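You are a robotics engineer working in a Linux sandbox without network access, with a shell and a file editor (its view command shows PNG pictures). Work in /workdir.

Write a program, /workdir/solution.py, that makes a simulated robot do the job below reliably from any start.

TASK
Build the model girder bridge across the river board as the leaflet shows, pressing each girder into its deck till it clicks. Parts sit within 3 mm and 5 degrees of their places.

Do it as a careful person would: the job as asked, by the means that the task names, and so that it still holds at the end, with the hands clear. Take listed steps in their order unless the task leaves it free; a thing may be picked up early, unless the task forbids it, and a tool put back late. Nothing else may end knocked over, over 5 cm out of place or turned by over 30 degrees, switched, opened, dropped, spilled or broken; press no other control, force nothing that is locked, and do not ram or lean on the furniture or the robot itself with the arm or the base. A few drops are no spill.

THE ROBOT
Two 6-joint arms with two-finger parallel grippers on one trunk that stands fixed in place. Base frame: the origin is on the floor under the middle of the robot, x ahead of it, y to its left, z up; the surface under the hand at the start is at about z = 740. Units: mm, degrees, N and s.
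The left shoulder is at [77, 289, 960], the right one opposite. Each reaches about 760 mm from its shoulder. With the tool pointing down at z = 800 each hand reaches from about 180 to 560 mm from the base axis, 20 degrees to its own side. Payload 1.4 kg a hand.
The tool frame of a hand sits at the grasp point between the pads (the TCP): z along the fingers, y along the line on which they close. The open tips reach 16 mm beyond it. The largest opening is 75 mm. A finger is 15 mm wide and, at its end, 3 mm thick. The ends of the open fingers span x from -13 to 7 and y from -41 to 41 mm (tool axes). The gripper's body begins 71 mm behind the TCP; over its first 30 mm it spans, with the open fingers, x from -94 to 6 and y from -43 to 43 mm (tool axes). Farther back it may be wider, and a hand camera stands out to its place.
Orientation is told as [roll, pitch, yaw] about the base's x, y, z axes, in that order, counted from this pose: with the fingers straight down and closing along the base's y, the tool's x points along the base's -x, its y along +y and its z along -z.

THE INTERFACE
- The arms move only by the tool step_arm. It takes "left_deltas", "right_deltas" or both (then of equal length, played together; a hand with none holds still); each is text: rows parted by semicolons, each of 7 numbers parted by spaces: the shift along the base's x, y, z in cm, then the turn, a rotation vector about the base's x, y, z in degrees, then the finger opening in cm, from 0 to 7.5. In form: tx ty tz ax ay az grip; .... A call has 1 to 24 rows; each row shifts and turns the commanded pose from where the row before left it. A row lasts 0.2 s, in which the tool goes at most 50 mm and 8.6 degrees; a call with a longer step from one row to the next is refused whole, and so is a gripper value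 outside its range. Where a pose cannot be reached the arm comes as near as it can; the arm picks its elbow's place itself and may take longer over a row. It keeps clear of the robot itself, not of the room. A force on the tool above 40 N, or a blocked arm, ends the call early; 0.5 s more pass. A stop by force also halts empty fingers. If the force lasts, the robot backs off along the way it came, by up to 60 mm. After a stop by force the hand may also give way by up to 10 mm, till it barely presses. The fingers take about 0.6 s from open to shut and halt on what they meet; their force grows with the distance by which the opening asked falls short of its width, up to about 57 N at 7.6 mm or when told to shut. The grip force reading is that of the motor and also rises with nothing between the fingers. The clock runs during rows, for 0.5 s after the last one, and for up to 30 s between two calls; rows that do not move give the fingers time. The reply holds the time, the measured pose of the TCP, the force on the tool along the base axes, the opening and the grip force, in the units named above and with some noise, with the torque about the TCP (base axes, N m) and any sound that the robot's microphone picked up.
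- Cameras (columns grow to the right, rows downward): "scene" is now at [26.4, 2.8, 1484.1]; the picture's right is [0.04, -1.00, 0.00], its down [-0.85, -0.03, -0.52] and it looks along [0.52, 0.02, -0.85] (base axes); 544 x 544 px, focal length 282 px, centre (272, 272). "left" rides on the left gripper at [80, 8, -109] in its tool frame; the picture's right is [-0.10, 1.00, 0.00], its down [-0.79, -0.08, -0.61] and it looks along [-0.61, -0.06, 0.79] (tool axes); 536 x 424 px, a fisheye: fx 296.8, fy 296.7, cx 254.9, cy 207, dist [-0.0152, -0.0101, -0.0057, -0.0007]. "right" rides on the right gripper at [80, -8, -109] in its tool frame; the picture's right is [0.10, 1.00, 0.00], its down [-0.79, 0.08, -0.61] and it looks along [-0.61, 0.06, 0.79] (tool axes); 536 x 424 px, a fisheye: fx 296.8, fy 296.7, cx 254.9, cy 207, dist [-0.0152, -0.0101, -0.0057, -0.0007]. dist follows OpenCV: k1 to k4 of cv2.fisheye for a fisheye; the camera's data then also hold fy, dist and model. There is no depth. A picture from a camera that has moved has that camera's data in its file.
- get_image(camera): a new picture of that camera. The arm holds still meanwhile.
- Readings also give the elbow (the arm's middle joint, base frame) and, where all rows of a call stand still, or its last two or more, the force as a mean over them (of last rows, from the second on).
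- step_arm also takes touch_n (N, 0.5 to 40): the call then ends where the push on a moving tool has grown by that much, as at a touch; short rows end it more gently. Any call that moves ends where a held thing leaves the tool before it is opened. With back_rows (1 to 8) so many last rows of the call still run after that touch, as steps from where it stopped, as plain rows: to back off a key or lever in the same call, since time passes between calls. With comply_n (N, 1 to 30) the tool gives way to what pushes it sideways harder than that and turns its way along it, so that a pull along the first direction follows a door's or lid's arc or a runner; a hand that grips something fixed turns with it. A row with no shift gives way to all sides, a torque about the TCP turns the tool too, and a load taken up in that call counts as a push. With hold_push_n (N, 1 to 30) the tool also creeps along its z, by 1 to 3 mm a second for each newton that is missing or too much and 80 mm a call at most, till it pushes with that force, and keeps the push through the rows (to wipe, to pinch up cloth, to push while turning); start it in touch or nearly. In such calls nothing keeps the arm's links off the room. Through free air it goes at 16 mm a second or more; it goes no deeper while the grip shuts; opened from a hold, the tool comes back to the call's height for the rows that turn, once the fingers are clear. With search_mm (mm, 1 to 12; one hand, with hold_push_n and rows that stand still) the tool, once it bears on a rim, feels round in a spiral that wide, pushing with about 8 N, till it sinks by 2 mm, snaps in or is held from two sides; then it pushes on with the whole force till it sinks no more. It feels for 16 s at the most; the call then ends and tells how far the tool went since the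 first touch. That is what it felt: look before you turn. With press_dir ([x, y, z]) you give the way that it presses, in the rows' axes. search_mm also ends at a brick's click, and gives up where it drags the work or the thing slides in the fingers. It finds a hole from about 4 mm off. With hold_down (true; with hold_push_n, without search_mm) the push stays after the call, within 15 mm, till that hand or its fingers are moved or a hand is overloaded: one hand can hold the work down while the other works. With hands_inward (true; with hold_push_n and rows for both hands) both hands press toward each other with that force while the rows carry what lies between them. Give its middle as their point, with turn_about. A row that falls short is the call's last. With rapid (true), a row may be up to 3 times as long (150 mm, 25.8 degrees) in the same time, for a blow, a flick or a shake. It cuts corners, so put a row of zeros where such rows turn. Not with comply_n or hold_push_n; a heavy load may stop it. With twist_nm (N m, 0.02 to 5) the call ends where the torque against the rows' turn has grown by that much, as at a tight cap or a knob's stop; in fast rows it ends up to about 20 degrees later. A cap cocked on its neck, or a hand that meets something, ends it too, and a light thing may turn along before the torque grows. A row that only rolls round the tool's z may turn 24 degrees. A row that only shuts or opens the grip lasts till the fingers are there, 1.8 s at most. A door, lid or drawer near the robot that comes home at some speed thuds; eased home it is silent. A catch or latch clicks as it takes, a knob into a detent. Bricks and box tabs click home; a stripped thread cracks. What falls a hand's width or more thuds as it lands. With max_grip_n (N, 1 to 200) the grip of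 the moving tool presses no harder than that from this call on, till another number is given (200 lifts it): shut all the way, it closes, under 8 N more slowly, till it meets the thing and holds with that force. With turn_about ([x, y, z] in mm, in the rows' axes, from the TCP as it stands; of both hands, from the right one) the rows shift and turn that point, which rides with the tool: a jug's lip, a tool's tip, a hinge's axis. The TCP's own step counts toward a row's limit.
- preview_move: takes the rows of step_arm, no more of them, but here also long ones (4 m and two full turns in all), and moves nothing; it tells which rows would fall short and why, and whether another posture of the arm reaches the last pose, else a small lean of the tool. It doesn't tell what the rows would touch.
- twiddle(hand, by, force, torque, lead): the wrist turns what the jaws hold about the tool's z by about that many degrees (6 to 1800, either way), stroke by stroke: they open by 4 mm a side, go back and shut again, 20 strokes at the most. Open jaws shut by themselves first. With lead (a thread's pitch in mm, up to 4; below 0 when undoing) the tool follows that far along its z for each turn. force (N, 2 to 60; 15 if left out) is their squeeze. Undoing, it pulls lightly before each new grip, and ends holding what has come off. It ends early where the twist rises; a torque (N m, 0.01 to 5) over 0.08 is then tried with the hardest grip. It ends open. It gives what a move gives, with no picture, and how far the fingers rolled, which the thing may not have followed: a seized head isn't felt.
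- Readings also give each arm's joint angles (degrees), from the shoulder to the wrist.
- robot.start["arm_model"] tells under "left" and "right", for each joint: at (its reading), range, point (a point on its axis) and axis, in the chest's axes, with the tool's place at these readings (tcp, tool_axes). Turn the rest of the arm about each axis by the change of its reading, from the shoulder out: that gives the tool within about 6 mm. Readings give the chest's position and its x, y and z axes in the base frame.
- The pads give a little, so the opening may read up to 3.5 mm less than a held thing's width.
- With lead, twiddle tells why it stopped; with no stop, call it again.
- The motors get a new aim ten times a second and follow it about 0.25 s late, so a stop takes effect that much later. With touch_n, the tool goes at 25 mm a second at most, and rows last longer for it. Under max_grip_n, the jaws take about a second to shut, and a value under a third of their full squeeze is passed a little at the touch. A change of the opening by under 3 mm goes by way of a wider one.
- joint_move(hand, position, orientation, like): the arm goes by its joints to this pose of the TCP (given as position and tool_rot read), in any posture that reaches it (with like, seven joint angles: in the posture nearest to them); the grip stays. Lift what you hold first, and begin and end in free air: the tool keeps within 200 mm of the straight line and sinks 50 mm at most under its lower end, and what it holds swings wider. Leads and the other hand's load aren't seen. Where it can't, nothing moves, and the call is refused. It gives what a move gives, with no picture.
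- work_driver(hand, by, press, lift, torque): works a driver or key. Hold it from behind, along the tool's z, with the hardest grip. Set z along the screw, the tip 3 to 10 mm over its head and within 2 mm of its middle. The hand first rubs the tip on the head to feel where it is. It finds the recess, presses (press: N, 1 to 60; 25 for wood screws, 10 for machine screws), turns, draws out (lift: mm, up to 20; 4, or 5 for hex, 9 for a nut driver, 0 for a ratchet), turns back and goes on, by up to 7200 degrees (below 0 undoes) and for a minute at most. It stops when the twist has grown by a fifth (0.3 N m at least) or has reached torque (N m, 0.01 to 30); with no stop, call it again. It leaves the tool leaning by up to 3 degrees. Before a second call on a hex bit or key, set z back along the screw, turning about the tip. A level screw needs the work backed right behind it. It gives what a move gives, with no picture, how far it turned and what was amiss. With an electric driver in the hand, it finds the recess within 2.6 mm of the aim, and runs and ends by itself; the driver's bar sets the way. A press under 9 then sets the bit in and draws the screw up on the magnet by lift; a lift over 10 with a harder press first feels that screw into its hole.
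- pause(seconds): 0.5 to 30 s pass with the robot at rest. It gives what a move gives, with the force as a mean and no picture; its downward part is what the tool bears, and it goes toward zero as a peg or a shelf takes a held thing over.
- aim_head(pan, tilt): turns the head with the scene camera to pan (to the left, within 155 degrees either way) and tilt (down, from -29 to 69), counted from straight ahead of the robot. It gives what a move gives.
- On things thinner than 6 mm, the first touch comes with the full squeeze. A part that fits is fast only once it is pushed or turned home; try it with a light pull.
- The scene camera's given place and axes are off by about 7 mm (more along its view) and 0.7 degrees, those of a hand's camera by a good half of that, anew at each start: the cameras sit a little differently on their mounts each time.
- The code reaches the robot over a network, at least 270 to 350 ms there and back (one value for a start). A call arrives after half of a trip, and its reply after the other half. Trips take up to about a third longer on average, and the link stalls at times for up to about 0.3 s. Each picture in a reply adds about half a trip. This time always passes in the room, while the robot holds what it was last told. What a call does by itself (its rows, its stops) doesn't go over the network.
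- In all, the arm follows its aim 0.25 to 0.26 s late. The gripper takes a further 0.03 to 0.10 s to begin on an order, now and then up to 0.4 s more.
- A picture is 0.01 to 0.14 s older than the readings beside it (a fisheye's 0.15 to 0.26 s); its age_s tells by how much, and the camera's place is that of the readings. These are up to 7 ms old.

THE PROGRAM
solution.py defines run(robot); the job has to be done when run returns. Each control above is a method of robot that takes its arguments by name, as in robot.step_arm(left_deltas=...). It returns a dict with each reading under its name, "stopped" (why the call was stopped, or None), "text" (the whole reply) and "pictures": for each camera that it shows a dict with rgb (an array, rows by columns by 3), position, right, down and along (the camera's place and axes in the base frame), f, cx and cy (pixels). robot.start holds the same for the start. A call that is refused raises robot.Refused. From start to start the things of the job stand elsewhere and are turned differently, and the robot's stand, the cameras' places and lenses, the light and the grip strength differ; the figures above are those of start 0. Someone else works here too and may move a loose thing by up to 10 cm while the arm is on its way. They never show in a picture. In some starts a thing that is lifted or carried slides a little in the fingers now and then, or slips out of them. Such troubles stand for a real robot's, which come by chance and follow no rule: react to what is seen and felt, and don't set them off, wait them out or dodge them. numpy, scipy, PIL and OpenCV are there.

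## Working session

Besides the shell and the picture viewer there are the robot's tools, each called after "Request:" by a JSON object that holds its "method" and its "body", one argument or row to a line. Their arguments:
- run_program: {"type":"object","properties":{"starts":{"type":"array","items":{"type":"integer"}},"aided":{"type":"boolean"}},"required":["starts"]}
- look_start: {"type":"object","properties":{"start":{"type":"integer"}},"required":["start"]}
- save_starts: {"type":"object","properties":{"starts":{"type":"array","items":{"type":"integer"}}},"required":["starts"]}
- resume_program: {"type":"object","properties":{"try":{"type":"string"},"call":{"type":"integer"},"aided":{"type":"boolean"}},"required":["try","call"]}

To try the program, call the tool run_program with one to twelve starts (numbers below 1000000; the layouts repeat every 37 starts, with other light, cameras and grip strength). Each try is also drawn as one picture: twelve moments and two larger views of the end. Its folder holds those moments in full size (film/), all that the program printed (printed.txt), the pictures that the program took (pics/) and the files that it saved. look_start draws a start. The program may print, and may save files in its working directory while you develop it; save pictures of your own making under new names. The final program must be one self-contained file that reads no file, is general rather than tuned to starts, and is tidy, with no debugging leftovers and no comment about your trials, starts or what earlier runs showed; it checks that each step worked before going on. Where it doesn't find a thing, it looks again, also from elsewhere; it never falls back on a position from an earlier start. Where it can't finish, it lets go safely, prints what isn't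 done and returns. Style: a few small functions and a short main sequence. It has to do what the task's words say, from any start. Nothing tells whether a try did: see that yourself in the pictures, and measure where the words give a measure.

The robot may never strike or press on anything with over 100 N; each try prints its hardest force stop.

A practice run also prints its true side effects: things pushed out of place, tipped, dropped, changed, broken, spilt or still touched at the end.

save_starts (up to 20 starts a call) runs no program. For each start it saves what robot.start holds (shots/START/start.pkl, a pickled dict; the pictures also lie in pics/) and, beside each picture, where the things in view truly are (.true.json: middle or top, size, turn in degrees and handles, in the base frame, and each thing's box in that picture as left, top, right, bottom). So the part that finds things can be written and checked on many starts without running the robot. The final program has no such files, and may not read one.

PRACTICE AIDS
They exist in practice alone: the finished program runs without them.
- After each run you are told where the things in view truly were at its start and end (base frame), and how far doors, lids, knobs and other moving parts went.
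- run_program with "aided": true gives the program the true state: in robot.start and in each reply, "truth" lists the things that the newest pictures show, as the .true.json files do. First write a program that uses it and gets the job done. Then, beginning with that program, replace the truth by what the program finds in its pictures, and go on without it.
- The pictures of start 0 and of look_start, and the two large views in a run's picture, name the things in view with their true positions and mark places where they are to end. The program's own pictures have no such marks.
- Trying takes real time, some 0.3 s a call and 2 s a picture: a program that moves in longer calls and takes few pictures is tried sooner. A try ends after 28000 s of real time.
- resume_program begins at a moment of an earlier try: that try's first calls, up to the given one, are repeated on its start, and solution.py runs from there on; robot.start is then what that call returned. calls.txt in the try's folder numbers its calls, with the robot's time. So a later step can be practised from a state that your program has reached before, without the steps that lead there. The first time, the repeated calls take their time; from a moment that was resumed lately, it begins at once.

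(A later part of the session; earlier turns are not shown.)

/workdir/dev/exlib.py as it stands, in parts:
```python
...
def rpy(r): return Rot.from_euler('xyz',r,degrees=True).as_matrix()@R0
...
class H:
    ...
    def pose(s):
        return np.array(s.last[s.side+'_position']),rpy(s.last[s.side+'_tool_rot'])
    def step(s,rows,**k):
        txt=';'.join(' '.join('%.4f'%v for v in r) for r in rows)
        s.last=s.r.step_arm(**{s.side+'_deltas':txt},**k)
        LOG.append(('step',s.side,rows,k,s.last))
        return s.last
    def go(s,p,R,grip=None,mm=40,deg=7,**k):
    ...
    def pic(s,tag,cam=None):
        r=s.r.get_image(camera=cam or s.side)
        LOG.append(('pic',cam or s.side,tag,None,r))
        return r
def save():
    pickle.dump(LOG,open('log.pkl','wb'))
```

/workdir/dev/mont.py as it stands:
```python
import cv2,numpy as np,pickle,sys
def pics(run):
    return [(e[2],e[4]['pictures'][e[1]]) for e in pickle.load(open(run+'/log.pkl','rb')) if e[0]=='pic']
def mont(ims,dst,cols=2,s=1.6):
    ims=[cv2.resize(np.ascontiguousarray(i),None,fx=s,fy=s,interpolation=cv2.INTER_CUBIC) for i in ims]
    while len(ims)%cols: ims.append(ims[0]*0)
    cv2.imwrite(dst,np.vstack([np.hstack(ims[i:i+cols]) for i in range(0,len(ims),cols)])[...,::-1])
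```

View /workdir/v/a.png

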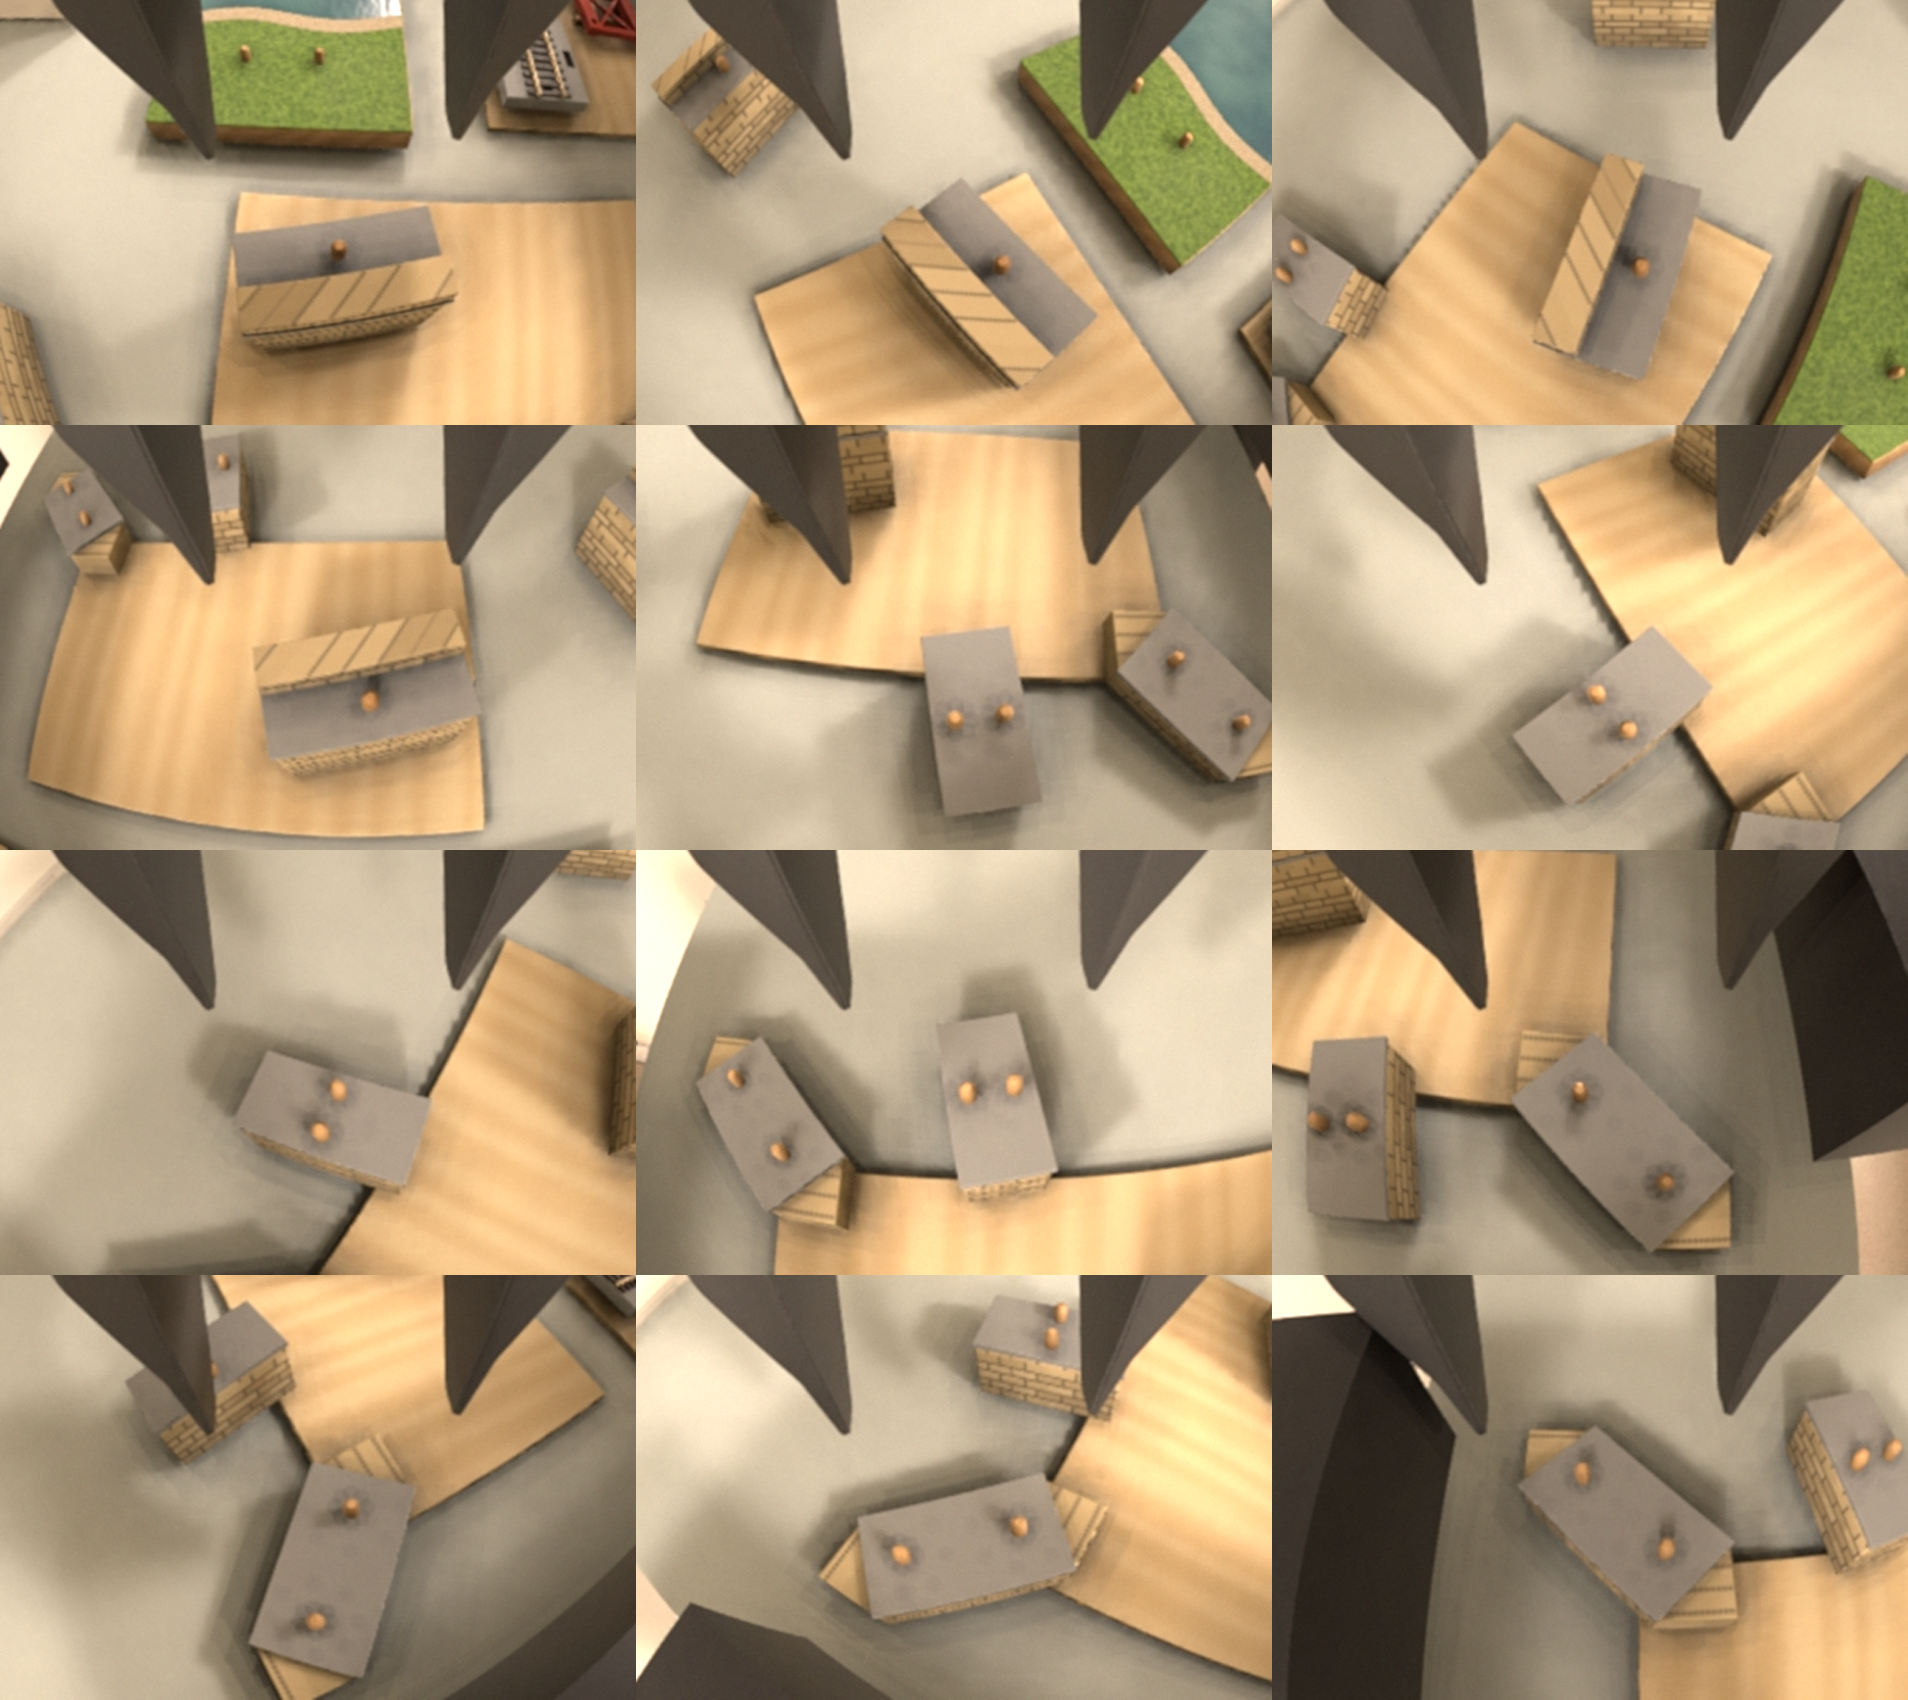

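View /workdir/v/b.png

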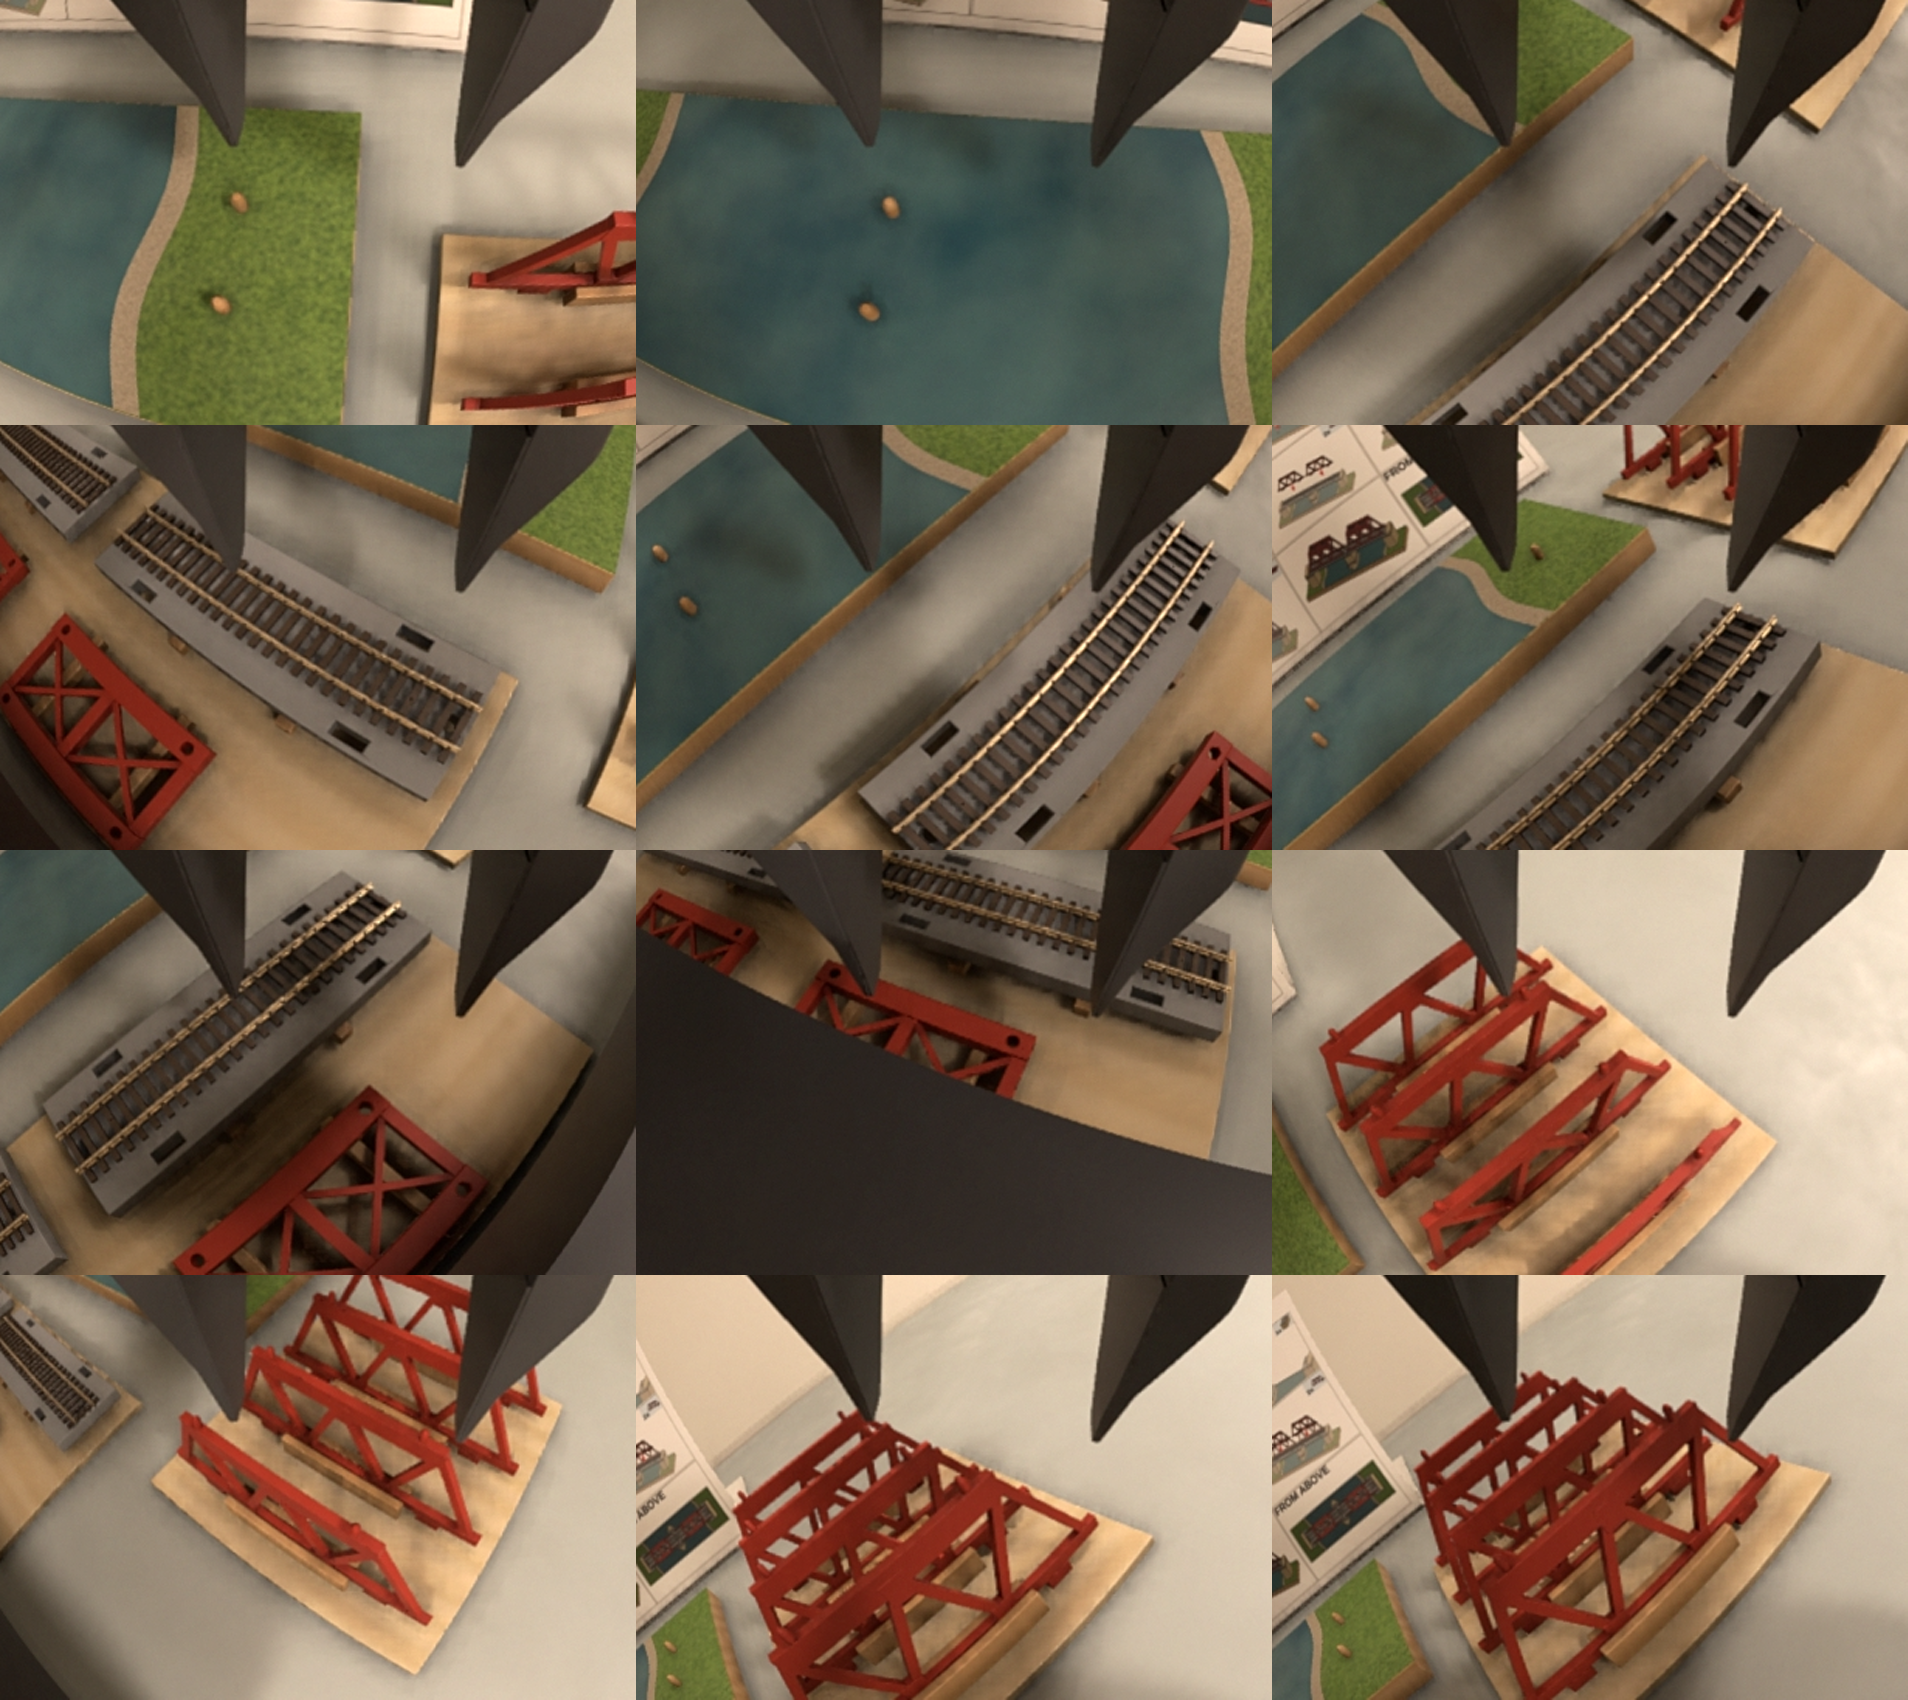

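```bash
cd /workdir/dev; cat > kin0.py <<'E'
import numpy as np,pickle
from scipy.spatial.transform import Rotation as Rot
from exlib import rpy
np.set_printoptions(precision=2,suppress=True,linewidth=160)
def fk(m,q):
    R=np.array(m['tool_axes']).T; p=np.array(m['tcp'])
    for i in reversed(range(7)):
        if i==2: continue
        a=np.array(m['axis'][i]);a=a/np.linalg.norm(a); c=np.array(m['point'][i])
        Q=Rot.from_rotvec(a*np.radians(q[i]-m['at'][i])).as_matrix()
        p=c+Q@(p-c); R=Q@R
    return p+[0,0,960],R
if __name__=='__main__':
    st=pickle.load(open('../shots/4/start.pkl','rb'))
    L=pickle.load(open('../runs/005_start4/log.pkl','rb'))
    for e in L[::9]:
        if e[0]!='step': continue
        s=e[1]; r=e[4]
        p,R=fk(st['arm_model'][s],r[s+'_joint angles'])
        print(s,p-r[s+'_position'],Rot.from_matrix(R@rpy(r[s+'_tool_rot']).T).as_rotvec(degrees=True))
    # zero configuration for several starts
    for n in (0,1,4,9):
      st=pickle.load(open(f'../shots/{n}/start.pkl','rb'))
      for s in ('left','right'):
        m=st['arm_model'][s]
        q0=[0,0,0,90,0,90,0]
        pts=[np.array(x) for x in m['point']]+[np.array(m['tcp'])]; ax=[np.array(x) for x in m['axis']]; R=np.array(m['tool_axes']).T
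        for i in reversed(range(7)):
            if i==2: continue
            Q=Rot.from_rotvec(ax[i]/np.linalg.norm(ax[i])*np.radians(q0[i]-m['at'][i])).as_matrix()
            for k in range(i+1,8): pts[k]=pts[i]+Q@(pts[k]-pts[i])
            for k in range(i+1,7): ax[k]=Q@ax[k]
            R=Q@R
        print(n,s,np.array(pts).round(1).tolist()); 
        if n==0: print(np.array(ax).round(3).tolist(),R.round(3))
E
python3 kin0.py
```

```text
right [-0.05 -0.13  0.21] [ 0.01 -0.02  0.07]
right [ 0.19  0.11 -0.29] [-0.04  0.01 -0.  ]
right [-0.15  0.54 -0.24] [0.01 0.07 0.05]
right [-0.07  0.38  0.13] [ 0.08  0.01 -0.01]
right [-0.44 -0.53 -0.49] [-0.11  0.05 -0.01]
right [ 0.21 -0.08  0.07] [-0.05 -0.08 -0.02]
right [-0.07 -0.07  0.13] [-0.05 -0.01 -0.01]
right [ 0.46 -0.06  0.2 ] [-0.01 -0.05 -0.01]
left [-0.16  0.14 -0.14] [-0.02 -0.   -0.  ]
left [-0.17 -0.04 -0.11] [ 0.    0.01 -0.  ]
left [-0.1  -0.36  0.05] [ 0.01 -0.05 -0.1 ]
0 left [[60.0, 300.0, -40.9], [80.0, 299.9, -0.0], [80.0, 299.9, -0.0], [80.1, 300.0, 264.0], [325.1, 300.0, 324.0], [399.0, 300.0, 363.4], [434.4, 300.0, 323.9], [565.3, 300.0, 279.9]]
[[0.0, 0.0, -1.0], [0.0, 1.0, 0.0], [0.0, 0.0, 0.0], [0.0, 1.0, -0.0], [0.0, 1.0, -0.0], [-0.0, 0.0, 1.0], [-1.0, 0.0, 0.0]] [[-0.  0.  1.]
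 [ 0.  1. -0.]
 [-1.  0. -0.]]
0 right [[60.0, -300.0, -40.9], [80.0, -300.0, 0.0], [80.0, -300.0, 0.0], [80.0, -300.0, 263.9], [325.0, -299.9, 324.0], [399.0, -300.0, 363.6], [434.3, -300.0, 324.1], [565.3, -300.0, 280.1]]
[[0.0, 0.0, 1.0], [-0.0, 1.0, 0.0], [0.0, 0.0, 0.0], [-0.0, 1.0, -0.0], [-0.0, 1.0, -0.0], [0.0, 0.0, -1.0], [1.0, 0.0, 0.0]] [[ 0. -0.  1.]
 [ 0.  1.  0.]
 [-1.  0.  0.]]
1 left [[60.0, 300.0, -40.9], [80.0, 299.9, 0.0], [80.0, 299.9, 0.0], [79.9, 300.0, 264.0], [325.0, 300.0, 324.0], [399.0, 300.0, 363.6], [434.3, 300.0, 324.1], [565.3, 300.0, 280.0]]
1 right [[60.0, -300.0, -40.9], [80.0, -300.0, -0.0], [80.0, -300.0, -0.0], [80.0, -300.0, 264.0], [325.0, -299.9, 324.0], [399.0, -300.0, 363.6], [434.3, -300.1, 324.1], [565.3, -300.1, 280.1]]
4 left [[60.0, 300.0, -40.9], [80.0, 300.0, 0.0], [80.0, 300.0, 0.0], [80.0, 300.0, 264.0], [325.1, 300.0, 324.0], [399.0, 300.0, 363.5], [434.4, 300.1, 323.9], [565.3, 300.1, 279.9]]
4 right [[60.0, -300.0, -40.9], [80.0, -300.0, -0.0], [80.0, -300.0, -0.0], [80.0, -299.9, 264.0], [325.0, -299.9, 324.0], [399.1, -300.0, 363.5], [434.3, -300.0, 324.0], [565.4, -300.0, 280.0]]
9 left [[60.0, 300.0, -40.9], [80.0, 300.0, 0.0], [80.0, 300.0, 0.0], [80.0, 299.9, 264.0], [325.0, 300.0, 324.0], [399.0, 300.0, 363.5], [434.4, 300.0, 324.0], [565.3, 300.0, 280.0]]
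9 right [[60.0, -300.0, -40.9], [80.0, -300.0, 0.0], [80.0, -300.0, 0.0], [79.9, -300.0, 264.0], [325.0, -300.0, 324.0], [399.0, -300.0, 363.5], [434.3, -300.0, 323.9], [565.3, -300.0, 280.0]]
```

```bash
cd /workdir/dev; cat > kin.py <<'E'
import numpy as np,pickle,json
from scipy.spatial.transform import Rotation as Rot
np.set_printoptions(precision=2,suppress=True,linewidth=170)
def rot(ax,a): return Rot.from_euler(ax,a,degrees=True).as_matrix()
DOWN=np.diag([-1.,1,-1]); TOOL=np.array([[0,0,1],[0,1,0],[-1,0,0.]])
def fk(side,q):
    s=1 if side=='left' else -1
    R=rot('z',q[0]);p=np.array([60,300*s,960.])+R@[20,0,0]
    R=R@rot('y',q[1]);p=p+R@[0,0,264]
    R=R@rot('y',q[2]);p=p+R@[245,0,60]
    R=R@rot('y',q[3]);p=p+R@[74,0,0]
    R=R@rot('z',q[4])@rot('x',q[5]);p=p+R@[166.3,0,-44]
    return p,R@TOOL
def fromread(side,j):
    s=1 if side=='left' else -1
    return np.array([-s*j[0],j[1],j[3]-90,j[4],s*(j[5]-90),-s*j[6]])
def ik(side,p,R):
    s=1 if side=='left' else -1
    W=R@TOOL.T; w=p-W@[166.3,0,-44]-np.array([60,300*s,960.])
    az=np.degrees(np.arctan2(w[1],w[0]))
    pitch,q5,q6=Rot.from_matrix(rot('z',-az)@W).as_euler('YZX',degrees=True)
    r=np.hypot(w[0],w[1])-20-74*np.cos(np.radians(pitch)); z=w[2]+74*np.sin(np.radians(pitch))
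    d=np.hypot(r,z); L=np.hypot(245,60)
    if d>=264+L: return None
    a=np.degrees(np.arccos((264**2+d*d-L*L)/(2*264*d))); b=np.degrees(np.arccos((264**2+L*L-d*d)/(2*264*L)))
    q2=90-np.degrees(np.arctan2(z,r))-a
    q3=90-b+np.degrees(np.arctan2(60,245))
    return np.array([az,q2,q3,pitch-q2-q3,q5,q6])
def margin(side,p,R):
    q=ik(side,p,R)
    if q is None: return -99
    return min(q[2]+76.2-10,85-q[2],88-abs(q[3]),88-abs(q[4]),118-abs(q[5]),q[1]+88,118-q[1])
def truth(s):
    th={}
    for c in ['scene','left','right']:
        for t in json.load(open(f'/workdir/shots/{s}/pics/000_{c}.true.json'))['things']:
            th[(t['name'],tuple(t['centre']))]=t
    return list(th.values())
if __name__=='__main__':
    from exlib import rpy
    L=pickle.load(open('../runs/005_start4/log.pkl','rb'))
    for e in L[::12]:
        if e[0]!='step': continue
        s=e[1]; r=e[4]; q=fromread(s,r[s+'_joint angles'])
        p,R=fk(s,q)
        print(s,p-r[s+'_position'],Rot.from_matrix(R@rpy(r[s+'_tool_rot']).T).as_rotvec(degrees=True),ik(s,p,R)-q)
    # reach maps: closing axis along x, lean within the y-z plane
    for name,z in (('deck',818),('girder hover',905),('girder',885)):
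      print(name,'max x for the right arm; columns: lean (towards +y) with camera on -y side | camera on +y side')
      for y in (-200,-100,0,50,100,150,200):
        row=[]
        for yaw in (90,-90):
          for lean in (0,15,30,45,55):
            R=rot('x',lean)@rot('z',yaw)@DOWN
            xs=[x for x in range(300,700,5) if margin('right',np.array([x,y,z]),R)>4]
            row.append(max(xs) if xs else 0)
        print(y,row)
E
python3 kin.py
```

```text
right [-0.11 -0.1   0.25] [ 0.01 -0.02  0.07] [ 0. -0.  0. -0. -0.  0.]
right [ 0.14 -0.46  0.36] [ 0.05 -0.05 -0.06] [ 0.  0. -0.  0.  0.  0.]
right [ 0.4  -0.12  0.54] [ 0.09 -0.09  0.  ] [ 0. -0.  0. -0.  0.  0.]
right [ 0.27 -0.12 -0.07] [-0.01 -0.05 -0.  ] [ 0.  0.  0. -0.  0.  0.]
right [0.09 0.49 0.14] [ 0.09 -0.   -0.  ] [ 0.  0.  0. -0. -0. -0.]
right [ 0.47 -0.06  0.24] [-0.01 -0.05 -0.  ] [-0.  0. -0.  0. -0. -0.]
left [ 0.07 -0.14  0.06] [-0.  -0.1 -0. ] [ 0.  0.  0. -0. -0. -0.]
left [-0.03 -0.41  0.09] [ 0.01 -0.05 -0.1 ] [-0. -0.  0.  0.  0. -0.]
deck max x for the right arm; columns: lean (towards +y) with camera on -y side | camera on +y side
-200 [560, 575, 580, 585, 585, 575, 585, 585, 580, 575]
-100 [520, 550, 570, 585, 595, 555, 575, 585, 595, 595]
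0 [450, 500, 535, 570, 585, 0, 0, 570, 590, 0]
50 [400, 460, 510, 550, 575, 0, 0, 0, 0, 0]
100 [335, 415, 475, 525, 555, 0, 0, 0, 0, 0]
150 [0, 355, 435, 495, 525, 0, 0, 0, 0, 0]
200 [0, 0, 375, 450, 490, 0, 0, 0, 0, 0]
girder hover max x for the right arm; columns: lean (towards +y) with camera on -y side | camera on +y side
-200 [520, 540, 555, 560, 560, 540, 555, 565, 565, 565]
-100 [480, 520, 545, 565, 580, 520, 550, 570, 585, 590]
0 [400, 465, 510, 545, 570, 0, 0, 555, 580, 0]
50 [345, 430, 480, 530, 555, 0, 0, 0, 0, 0]
100 [0, 375, 445, 505, 535, 0, 0, 0, 0, 0]
150 [0, 305, 400, 470, 505, 0, 0, 0, 0, 0]
200 [0, 0, 335, 425, 470, 0, 0, 0, 0, 0]
girder max x for the right arm; columns: lean (towards +y) with camera on -y side | camera on +y side
-200 [535, 555, 565, 570, 570, 555, 565, 575, 575, 570]
-100 [495, 530, 550, 570, 585, 530, 560, 575, 585, 595]
0 [420, 475, 520, 555, 575, 0, 0, 560, 580, 0]
50 [365, 440, 490, 535, 560, 0, 0, 0, 0, 0]
100 [0, 390, 455, 510, 540, 0, 0, 0, 0, 0]
150 [0, 320, 410, 475, 515, 0, 0, 0, 0, 0]
200 [0, 0, 350, 435, 475, 0, 0, 0, 0, 0]
```

```bash
cd /workdir; cat dev/exlib.py > solution.py; cat >> solution.py <<'E'
def run(robot):
    L=H(robot,'left');R=H(robot,'right')
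    def extra(r):
        print('   ',[l for l in r['text'].split('\n') if not l.startswith(('t:','left_','right_','chest','head')) and 'joints allow' not in l], r['right_position'], r['right_ft_force'])
    def tr():
        r=R.pic('s','scene')
        print([(t['name'][:9],t['centre'],t['yaw']) for t in r['truth'] if 'board' in t['name']])
    try:
        L.go([300,400,950],rpy([0,0,0]))
        R.go([450,-150,900],rpy([0,-30,0]),grip=0)
        R.pic('closed')
        R.go([565,-120,790],rpy([0,-30,0]))
        R.pic('closed')
        r=R.step([[0,0,-0.3,0,0,0,0]]*14,touch_n=4); extra(r)
        R.pic('touch')
        r=R.step([[0,0,0,0,0,0,0]]*5+[[-0.5,0,0,0,0,0,0]]*6,hold_push_n=15,press_dir=[0,0,-1]); extra(r)
        R.pic('drag')
        tr()
        r=R.step([[0,0,3,0,0,0,0]]*4); extra(r)
        R.cp,R.cR=R.pose()
        R.go([400,-370,900],rpy([0,0,0]))
        R.go([385,-390,790],rpy([0,0,0]))
        R.pic('gb')
        R.go([425,-400,790],rpy([0,0,0]))
        r=R.step([[0,0,-0.3,0,0,0,0]]*18,touch_n=4); extra(r)
        R.pic('touch')
        r=R.step([[0,0,0,0,0,0,0]]*5+[[-0.5,0,0,0,0,0,0]]*14,hold_push_n=10); extra(r)
        R.pic('drag')
        tr()
        r=R.step([[-1,0,3,0,0,0,0]]*4); extra(r)
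        R.cp,R.cR=R.pose()
        R.go([400,-150,880],rpy([0,0,0]))
        # small steps
        for d in ([0.1,0,0],[0,0.1,0],[0,0,-0.1]):
            for sg in (1,-1):
                for i in range(7):
                    r=R.step([[*(sg*np.array(d)),0,0,0,0]]); print(np.array(d)*sg,r['right_position'],r['right_tool_rot'],r['right_ft_force'])
    finally:
        save()
E
```

```text
(no output)
```

Request:
{"method": "run_program", "body": {
  "starts": [0],
  "aided": true
}}

```text
start 0: the program ran to its end; ended at 76 s after 64 calls; force stops 0; side effects: none; picture: runs/006_start0/film.png
truly, at the start (base frame, mm): river board middle [565.0, 21.0, 755.0], turned -91.0 degrees; stone abutment middle [323.0, 352.0, 773.0], turned -149.0 degrees; stone abutment middle [625.0, 528.0, 773.0], turned 63.0 degrees; pointed pier footing middle [455.0, 352.0, 760.0], turned -24.0 degrees; stone pier middle [392.0, 484.0, 762.0], turned 162.0 degrees; top bracing middle [342.0, -45.0, 757.0], turned -90.0 degrees; top bracing middle [342.0, 105.0, 757.0], turned -90.0 degrees; bridge deck middle [428.0, -78.0, 760.0], turned -90.0 degrees; bridge deck middle [428.0, 138.0, 760.0], turned -90.0 degrees; lattice girder middle [445.0, -391.0, 787.0], turned -76.0 degrees; lattice girder middle [494.0, -379.0, 787.0], turned -76.0 degrees; lattice girder middle [542.0, -367.0, 787.0], turned -76.0 degrees; lattice girder middle [591.0, -355.0, 787.0], turned -76.0 degrees; deck board middle [385.0, 30.0, 746.0], turned -90.0 degrees; girder board middle [518.0, -373.0, 750.0], turned -76.0 degrees; masonry board middle [498.0, 360.0, 743.0], turned -92.0 degrees
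truly, at the end (base frame, mm): river board middle [565.0, 21.0, 755.0], turned -91.0 degrees; stone abutment middle [323.0, 352.0, 773.0], turned -149.0 degrees; stone abutment middle [625.0, 528.0, 773.0], turned 63.0 degrees; pointed pier footing middle [455.0, 352.0, 760.0], turned -24.0 degrees; stone pier middle [392.0, 484.0, 762.0], turned 162.0 degrees; top bracing middle [342.0, -45.0, 757.0], turned -90.0 degrees; top bracing middle [342.0, 105.0, 757.0], turned -90.0 degrees; bridge deck middle [428.0, -78.0, 760.0], turned -90.0 degrees; bridge deck middle [428.0, 138.0, 760.0], turned -90.0 degrees; lattice girder middle [406.0, -383.0, 779.0], turned -78.0 degrees; lattice girder middle [438.0, -377.0, 787.0], turned -78.0 degrees; lattice girder middle [480.0, -367.0, 787.0], turned -78.0 degrees; lattice girder middle [529.0, -357.0, 787.0], turned -78.0 degrees; deck board middle [385.0, 30.0, 746.0], turned -90.0 degrees; girder board middle [456.0, -372.0, 750.0], turned -78.0 degrees; masonry board middle [498.0, 360.0, 743.0], turned -92.0 degrees
5] [-0.3, -0.1, 0.1] [3.1, 1.6, -0.1]
[-0.1 -0.  -0. ] [402.5, -150.5, 881.3] [-0.4, 0.1, 0.2] [5.6, 2.0, -1.1]
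[-0.1 -0.  -0. ] [400.8, -150.9, 880.4] [-0.4, 0.2, 0.2] [3.3, 2.3, -0.4]
[-0.1 -0.  -0. ] [400.8, -150.9, 880.5] [-0.4, 0.2, 0.2] [2.5, 1.2, -1.3]
[-0.1 -0.  -0. ] [398.9, -150.8, 881.4] [-0.4, 0.2, 0.3] [5.3, 3.4, 0.2]
[-0.1 -0.  -0. ] [397.8, -151.3, 880.4] [-0.4, 0.3, 0.3] [4.6, 1.5, 0.0]
[0.  0.1 0. ] [397.1, -150.4, 880.5] [-0.4, 0.3, 0.3] [2.7, 0.9, -0.7]
[0.  0.1 0. ] [397.8, -149.2, 880.7] [-0.4, 0.1, 0.3] [-1.7, -1.1, -0.8]
[0.  0.1 0. ] [398.0, -148.0, 881.4] [-0.3, 0.0, 0.3] [-2.2, -1.1, -0.8]
[0.  0.1 0. ] [398.3, -147.8, 881.4] [-0.3, 0.0, 0.4] [-4.5, -2.1, 0.1]
[0.  0.1 0. ] [398.8, -146.1, 882.3] [-0.2, -0.2, 0.3] [-3.2, -1.8, -1.4]
[0.  0.1 0. ] [399.2, -145.6, 882.6] [-0.2, -0.3, 0.4] [-4.3, -2.4, -0.7]
[0.  0.1 0. ] [399.6, -144.2, 882.4] [-0.2, -0.3, 0.4] [-4.1, -3.0, -0.2]
[-0.  -0.1 -0. ] [399.3, -144.5, 882.1] [-0.2, -0.3, 0.3] [-0.1, -1.1, 1.8]
[-0.  -0.1 -0. ] [399.0, -145.8, 881.5] [-0.3, -0.1, 0.2] [-0.8, -0.4, 0.3]
[-0.  -0.1 -0. ] [399.3, -146.4, 881.5] [-0.3, -0.1, 0.1] [2.5, 1.3, 1.0]
[-0.  -0.1 -0. ] [399.2, -146.4, 881.4] [-0.3, -0.1, 0.1] [2.1, 0.0, 0.2]
[-0.  -0.1 -0. ] [398.6, -148.2, 881.4] [-0.4, 0.0, 0.0] [6.3, 2.6, -0.7]
[-0.  -0.1 -0. ] [398.5, -148.8, 881.3] [-0.4, 0.1, -0.1] [3.6, 2.4, 0.2]
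[-0.  -0.1 -0. ] [397.7, -150.1, 881.0] [-0.4, 0.2, -0.2] [5.3, 3.2, -0.2]
[ 0.   0.  -0.1] [397.4, -150.0, 880.1] [-0.4, 0.2, -0.2] [3.2, 2.2, 0.4]
[ 0.   0.  -0.1] [397.6, -150.0, 879.9] [-0.4, 0.2, -0.2] [-2.7, -1.0, -0.8]
[ 0.   0.  -0.1] [398.0, -150.6, 878.9] [-0.4, 0.1, -0.2] [2.3, 2.0, 1.3]
[ 0.   0.  -0.1] [397.9, -150.2, 878.2] [-0.4, 0.0, -0.2] [2.2, 1.2, 1.7]
[ 0.   0.  -0.1] [398.0, -150.1, 877.9] [-0.4, 0.0, -0.2] [1.5, 0.5, 1.5]
[ 0.   0.  -0.1] [398.4, -150.1, 877.2] [-0.3, -0.1, -0.2] [0.7, 0.5, 1.3]
[ 0.   0.  -0.1] [398.5, -149.8, 876.7] [-0.3, -0.1, -0.2] [-0.5, 0.1, 0.7]
[-0.  -0.   0.1] [398.5, -149.9, 876.7] [-0.3, -0.1, -0.2] [-0.1, 0.2, 1.0]
[-0.  -0.   0.1] [398.1, -150.3, 876.7] [-0.4, 0.0, -0.2] [-2.5, 0.0, -0.3]
[-0.  -0.   0.1] [398.8, -150.2, 877.4] [-0.3, -0.1, -0.1] [-3.3, -0.5, -1.4]
[-0.  -0.   0.1] [398.7, -150.0, 877.6] [-0.3, -0.1, -0.1] [-0.9, 0.0, -1.7]
[-0.  -0.   0.1] [398.4, -150.5, 878.0] [-0.4, 0.0, -0.2] [-2.6, -1.7, -2.1]
[-0.  -0.   0.1] [398.5, -150.3, 879.4] [-0.4, 0.0, -0.1] [-0.9, 0.1, -2.6]
[-0.  -0.   0.1] [398.7, -150.2, 879.3] [-0.3, 0.0, -0.1] [0.0, -0.3, -0.7]
```

```bash
cd /workdir; head -24 runs/006_start0/printed.txt | cut -c1-400; cd dev; python3 - <<'E'
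from mont import *
P=pics('../runs/006_start0')
print([(i,t) for i,(t,p) in enumerate(P)])
g=lambda i:np.clip(P[i][1]['rgb'][::-1,::-1]*1.2,0,255).astype('u1')
mont([g(i) for i in (1,2,3,5,6,7)],'../v/a.png',3,1.0)
E
```

```text
left go [300 400 950] err [-1.6  0.8 -0.4] [0.5 0.  0.3] stop None F [-2.4, -1.7, -1.1] j [-19.4, 6.3, 0.0, 104.8, 68.6, 90.5, -19.1] [] 2.3
right go [ 450 -150  900] err [-0.8 -0.4  0.7] [0.3 0.2 0.2] stop None F [-2.3, -1.7, 2.4] j [23.3, 17.9, 0.0, 104.1, 30.1, 101.0, 20.4] [] 4.1
right go [ 565 -120  790] err [ 1.1 -0.2  2.3] [ 0.3 -0.4 -0.4] stop None F [-6.8, -2.9, 0.1] j [21.3, 51.6, 0.0, 75.8, 23.9, 100.5, 19.1] [] 6.4
    ["stopped in row 5 (right hand): the force on the tool changed by as much as was asked; the commanded pose now lies on the row's line, as far along as the tool got"] [565.0, -120.7, 784.8] [-2.2, -0.8, 1.0]
    [] [559.4, -117.0, 782.8] [3.6, -0.2, 11.1]
[('river boa', [565.0, 21.0, 755.0], -91.0), ('deck boar', [385.0, 30.0, 746.0], -90.0), ('girder bo', [518.0, -373.0, 750.0], -76.0), ('masonry b', [498.0, 360.0, 743.0], -92.0)]
    [] [536.0, -122.4, 882.0] [-0.6, -0.9, -2.4]
right go [ 400 -370  900] err [-0.8  2.6  2.4] [ 0.2 -0.5 -0.8] stop None F [-1.8, 0.1, 0.4] j [-10.2, 27.1, 0.0, 88.6, 63.9, 89.8, -9.4] [] 17.1
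right go [ 385 -390  790] err [-0.7  1.6  2.8] [ 0.2 -0.2 -0.6] stop None F [-3.7, 1.9, 1.3] j [-13.7, 34.9, 0.0, 103.5, 41.5, 89.7, -13.1] [] 18.6
right go [ 425 -400  790] err [-4.6  2.7  3.5] [ 0.6  0.7 -0.4] stop None F [-5.7, 2.0, 2.3] j [-13.7, 42.5, 0.0, 90.1, 48.3, 89.6, -13.3] [] 20.3
    ["stopped in row 6 (right hand): the force on the tool changed by as much as was asked; the commanded pose now lies on the row's line, as far along as the tool got"] [426.4, -399.0, 782.9] [-0.7, -0.2, 1.7]
    [] [369.1, -400.2, 775.2] [5.4, 0.3, 13.5]
[('river boa', [565.0, 21.0, 755.0], -91.0), ('girder bo', [458.0, -372.0, 750.0], -78.0), ('masonry b', [498.0, 360.0, 743.0], -92.0), ('deck boar', [385.0, 30.0, 746.0], -90.0)]
    [] [315.3, -397.0, 889.8] [-0.1, 0.8, -2.2]
right go [ 400 -150  880] err [-0.6  0.   1.6] [-0.2 -0.4  0.4] stop None F [-5.4, -2.5, -0.7] j [21.5, 33.4, 0.0, 83.7, 62.6, 90.3, 21.2] [] 32.1
[0.1 0.  0. ] [399.9, -149.8, 881.8] [-0.2, -0.3, 0.4] [-3.9, -1.6, -1.4]
[0.1 0.  0. ] [401.3, -150.3, 882.3] [-0.2, -0.4, 0.3] [-3.9, -1.6, -0.1]
[0.1 0.  0. ] [401.7, -150.0, 882.8] [-0.2, -0.4, 0.3] [-4.4, -1.9, -0.1]
[0.1 0.  0. ] [403.0, -150.3, 882.3] [-0.2, -0.4, 0.2] [-3.9, -1.1, 0.4]
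[0.1 0.  0. ] [404.0, -149.7, 882.1] [-0.2, -0.3, 0.2] [-5.1, -0.8, -0.7]
[0.1 0.  0. ] [404.0, -150.1, 882.3] [-0.2, -0.3, 0.2] [-3.8, -1.2, -0.5]
[0.1 0.  0. ] [405.4, -150.0, 882.2] [-0.2, -0.3, 0.1] [-3.8, -1.6, 1.1]
[-0.1 -0.  -0. ] [404.9, -149.6, 882.6] [-0.2, -0.3, 0.1] [1.5, 0.9, 0.9]
[-0.1 -0.  -0. ] [403.8, -150.5, 881.5] [-0.3, -0.1, 0.1] [3.1, 1.6, -0.1]
[(0, 'closed'), (1, 'closed'), (2, 'touch'), (3, 'drag'), (4, 's'), (5, 'gb'), (6, 'touch'), (7, 'drag'), (8, 's')]
```

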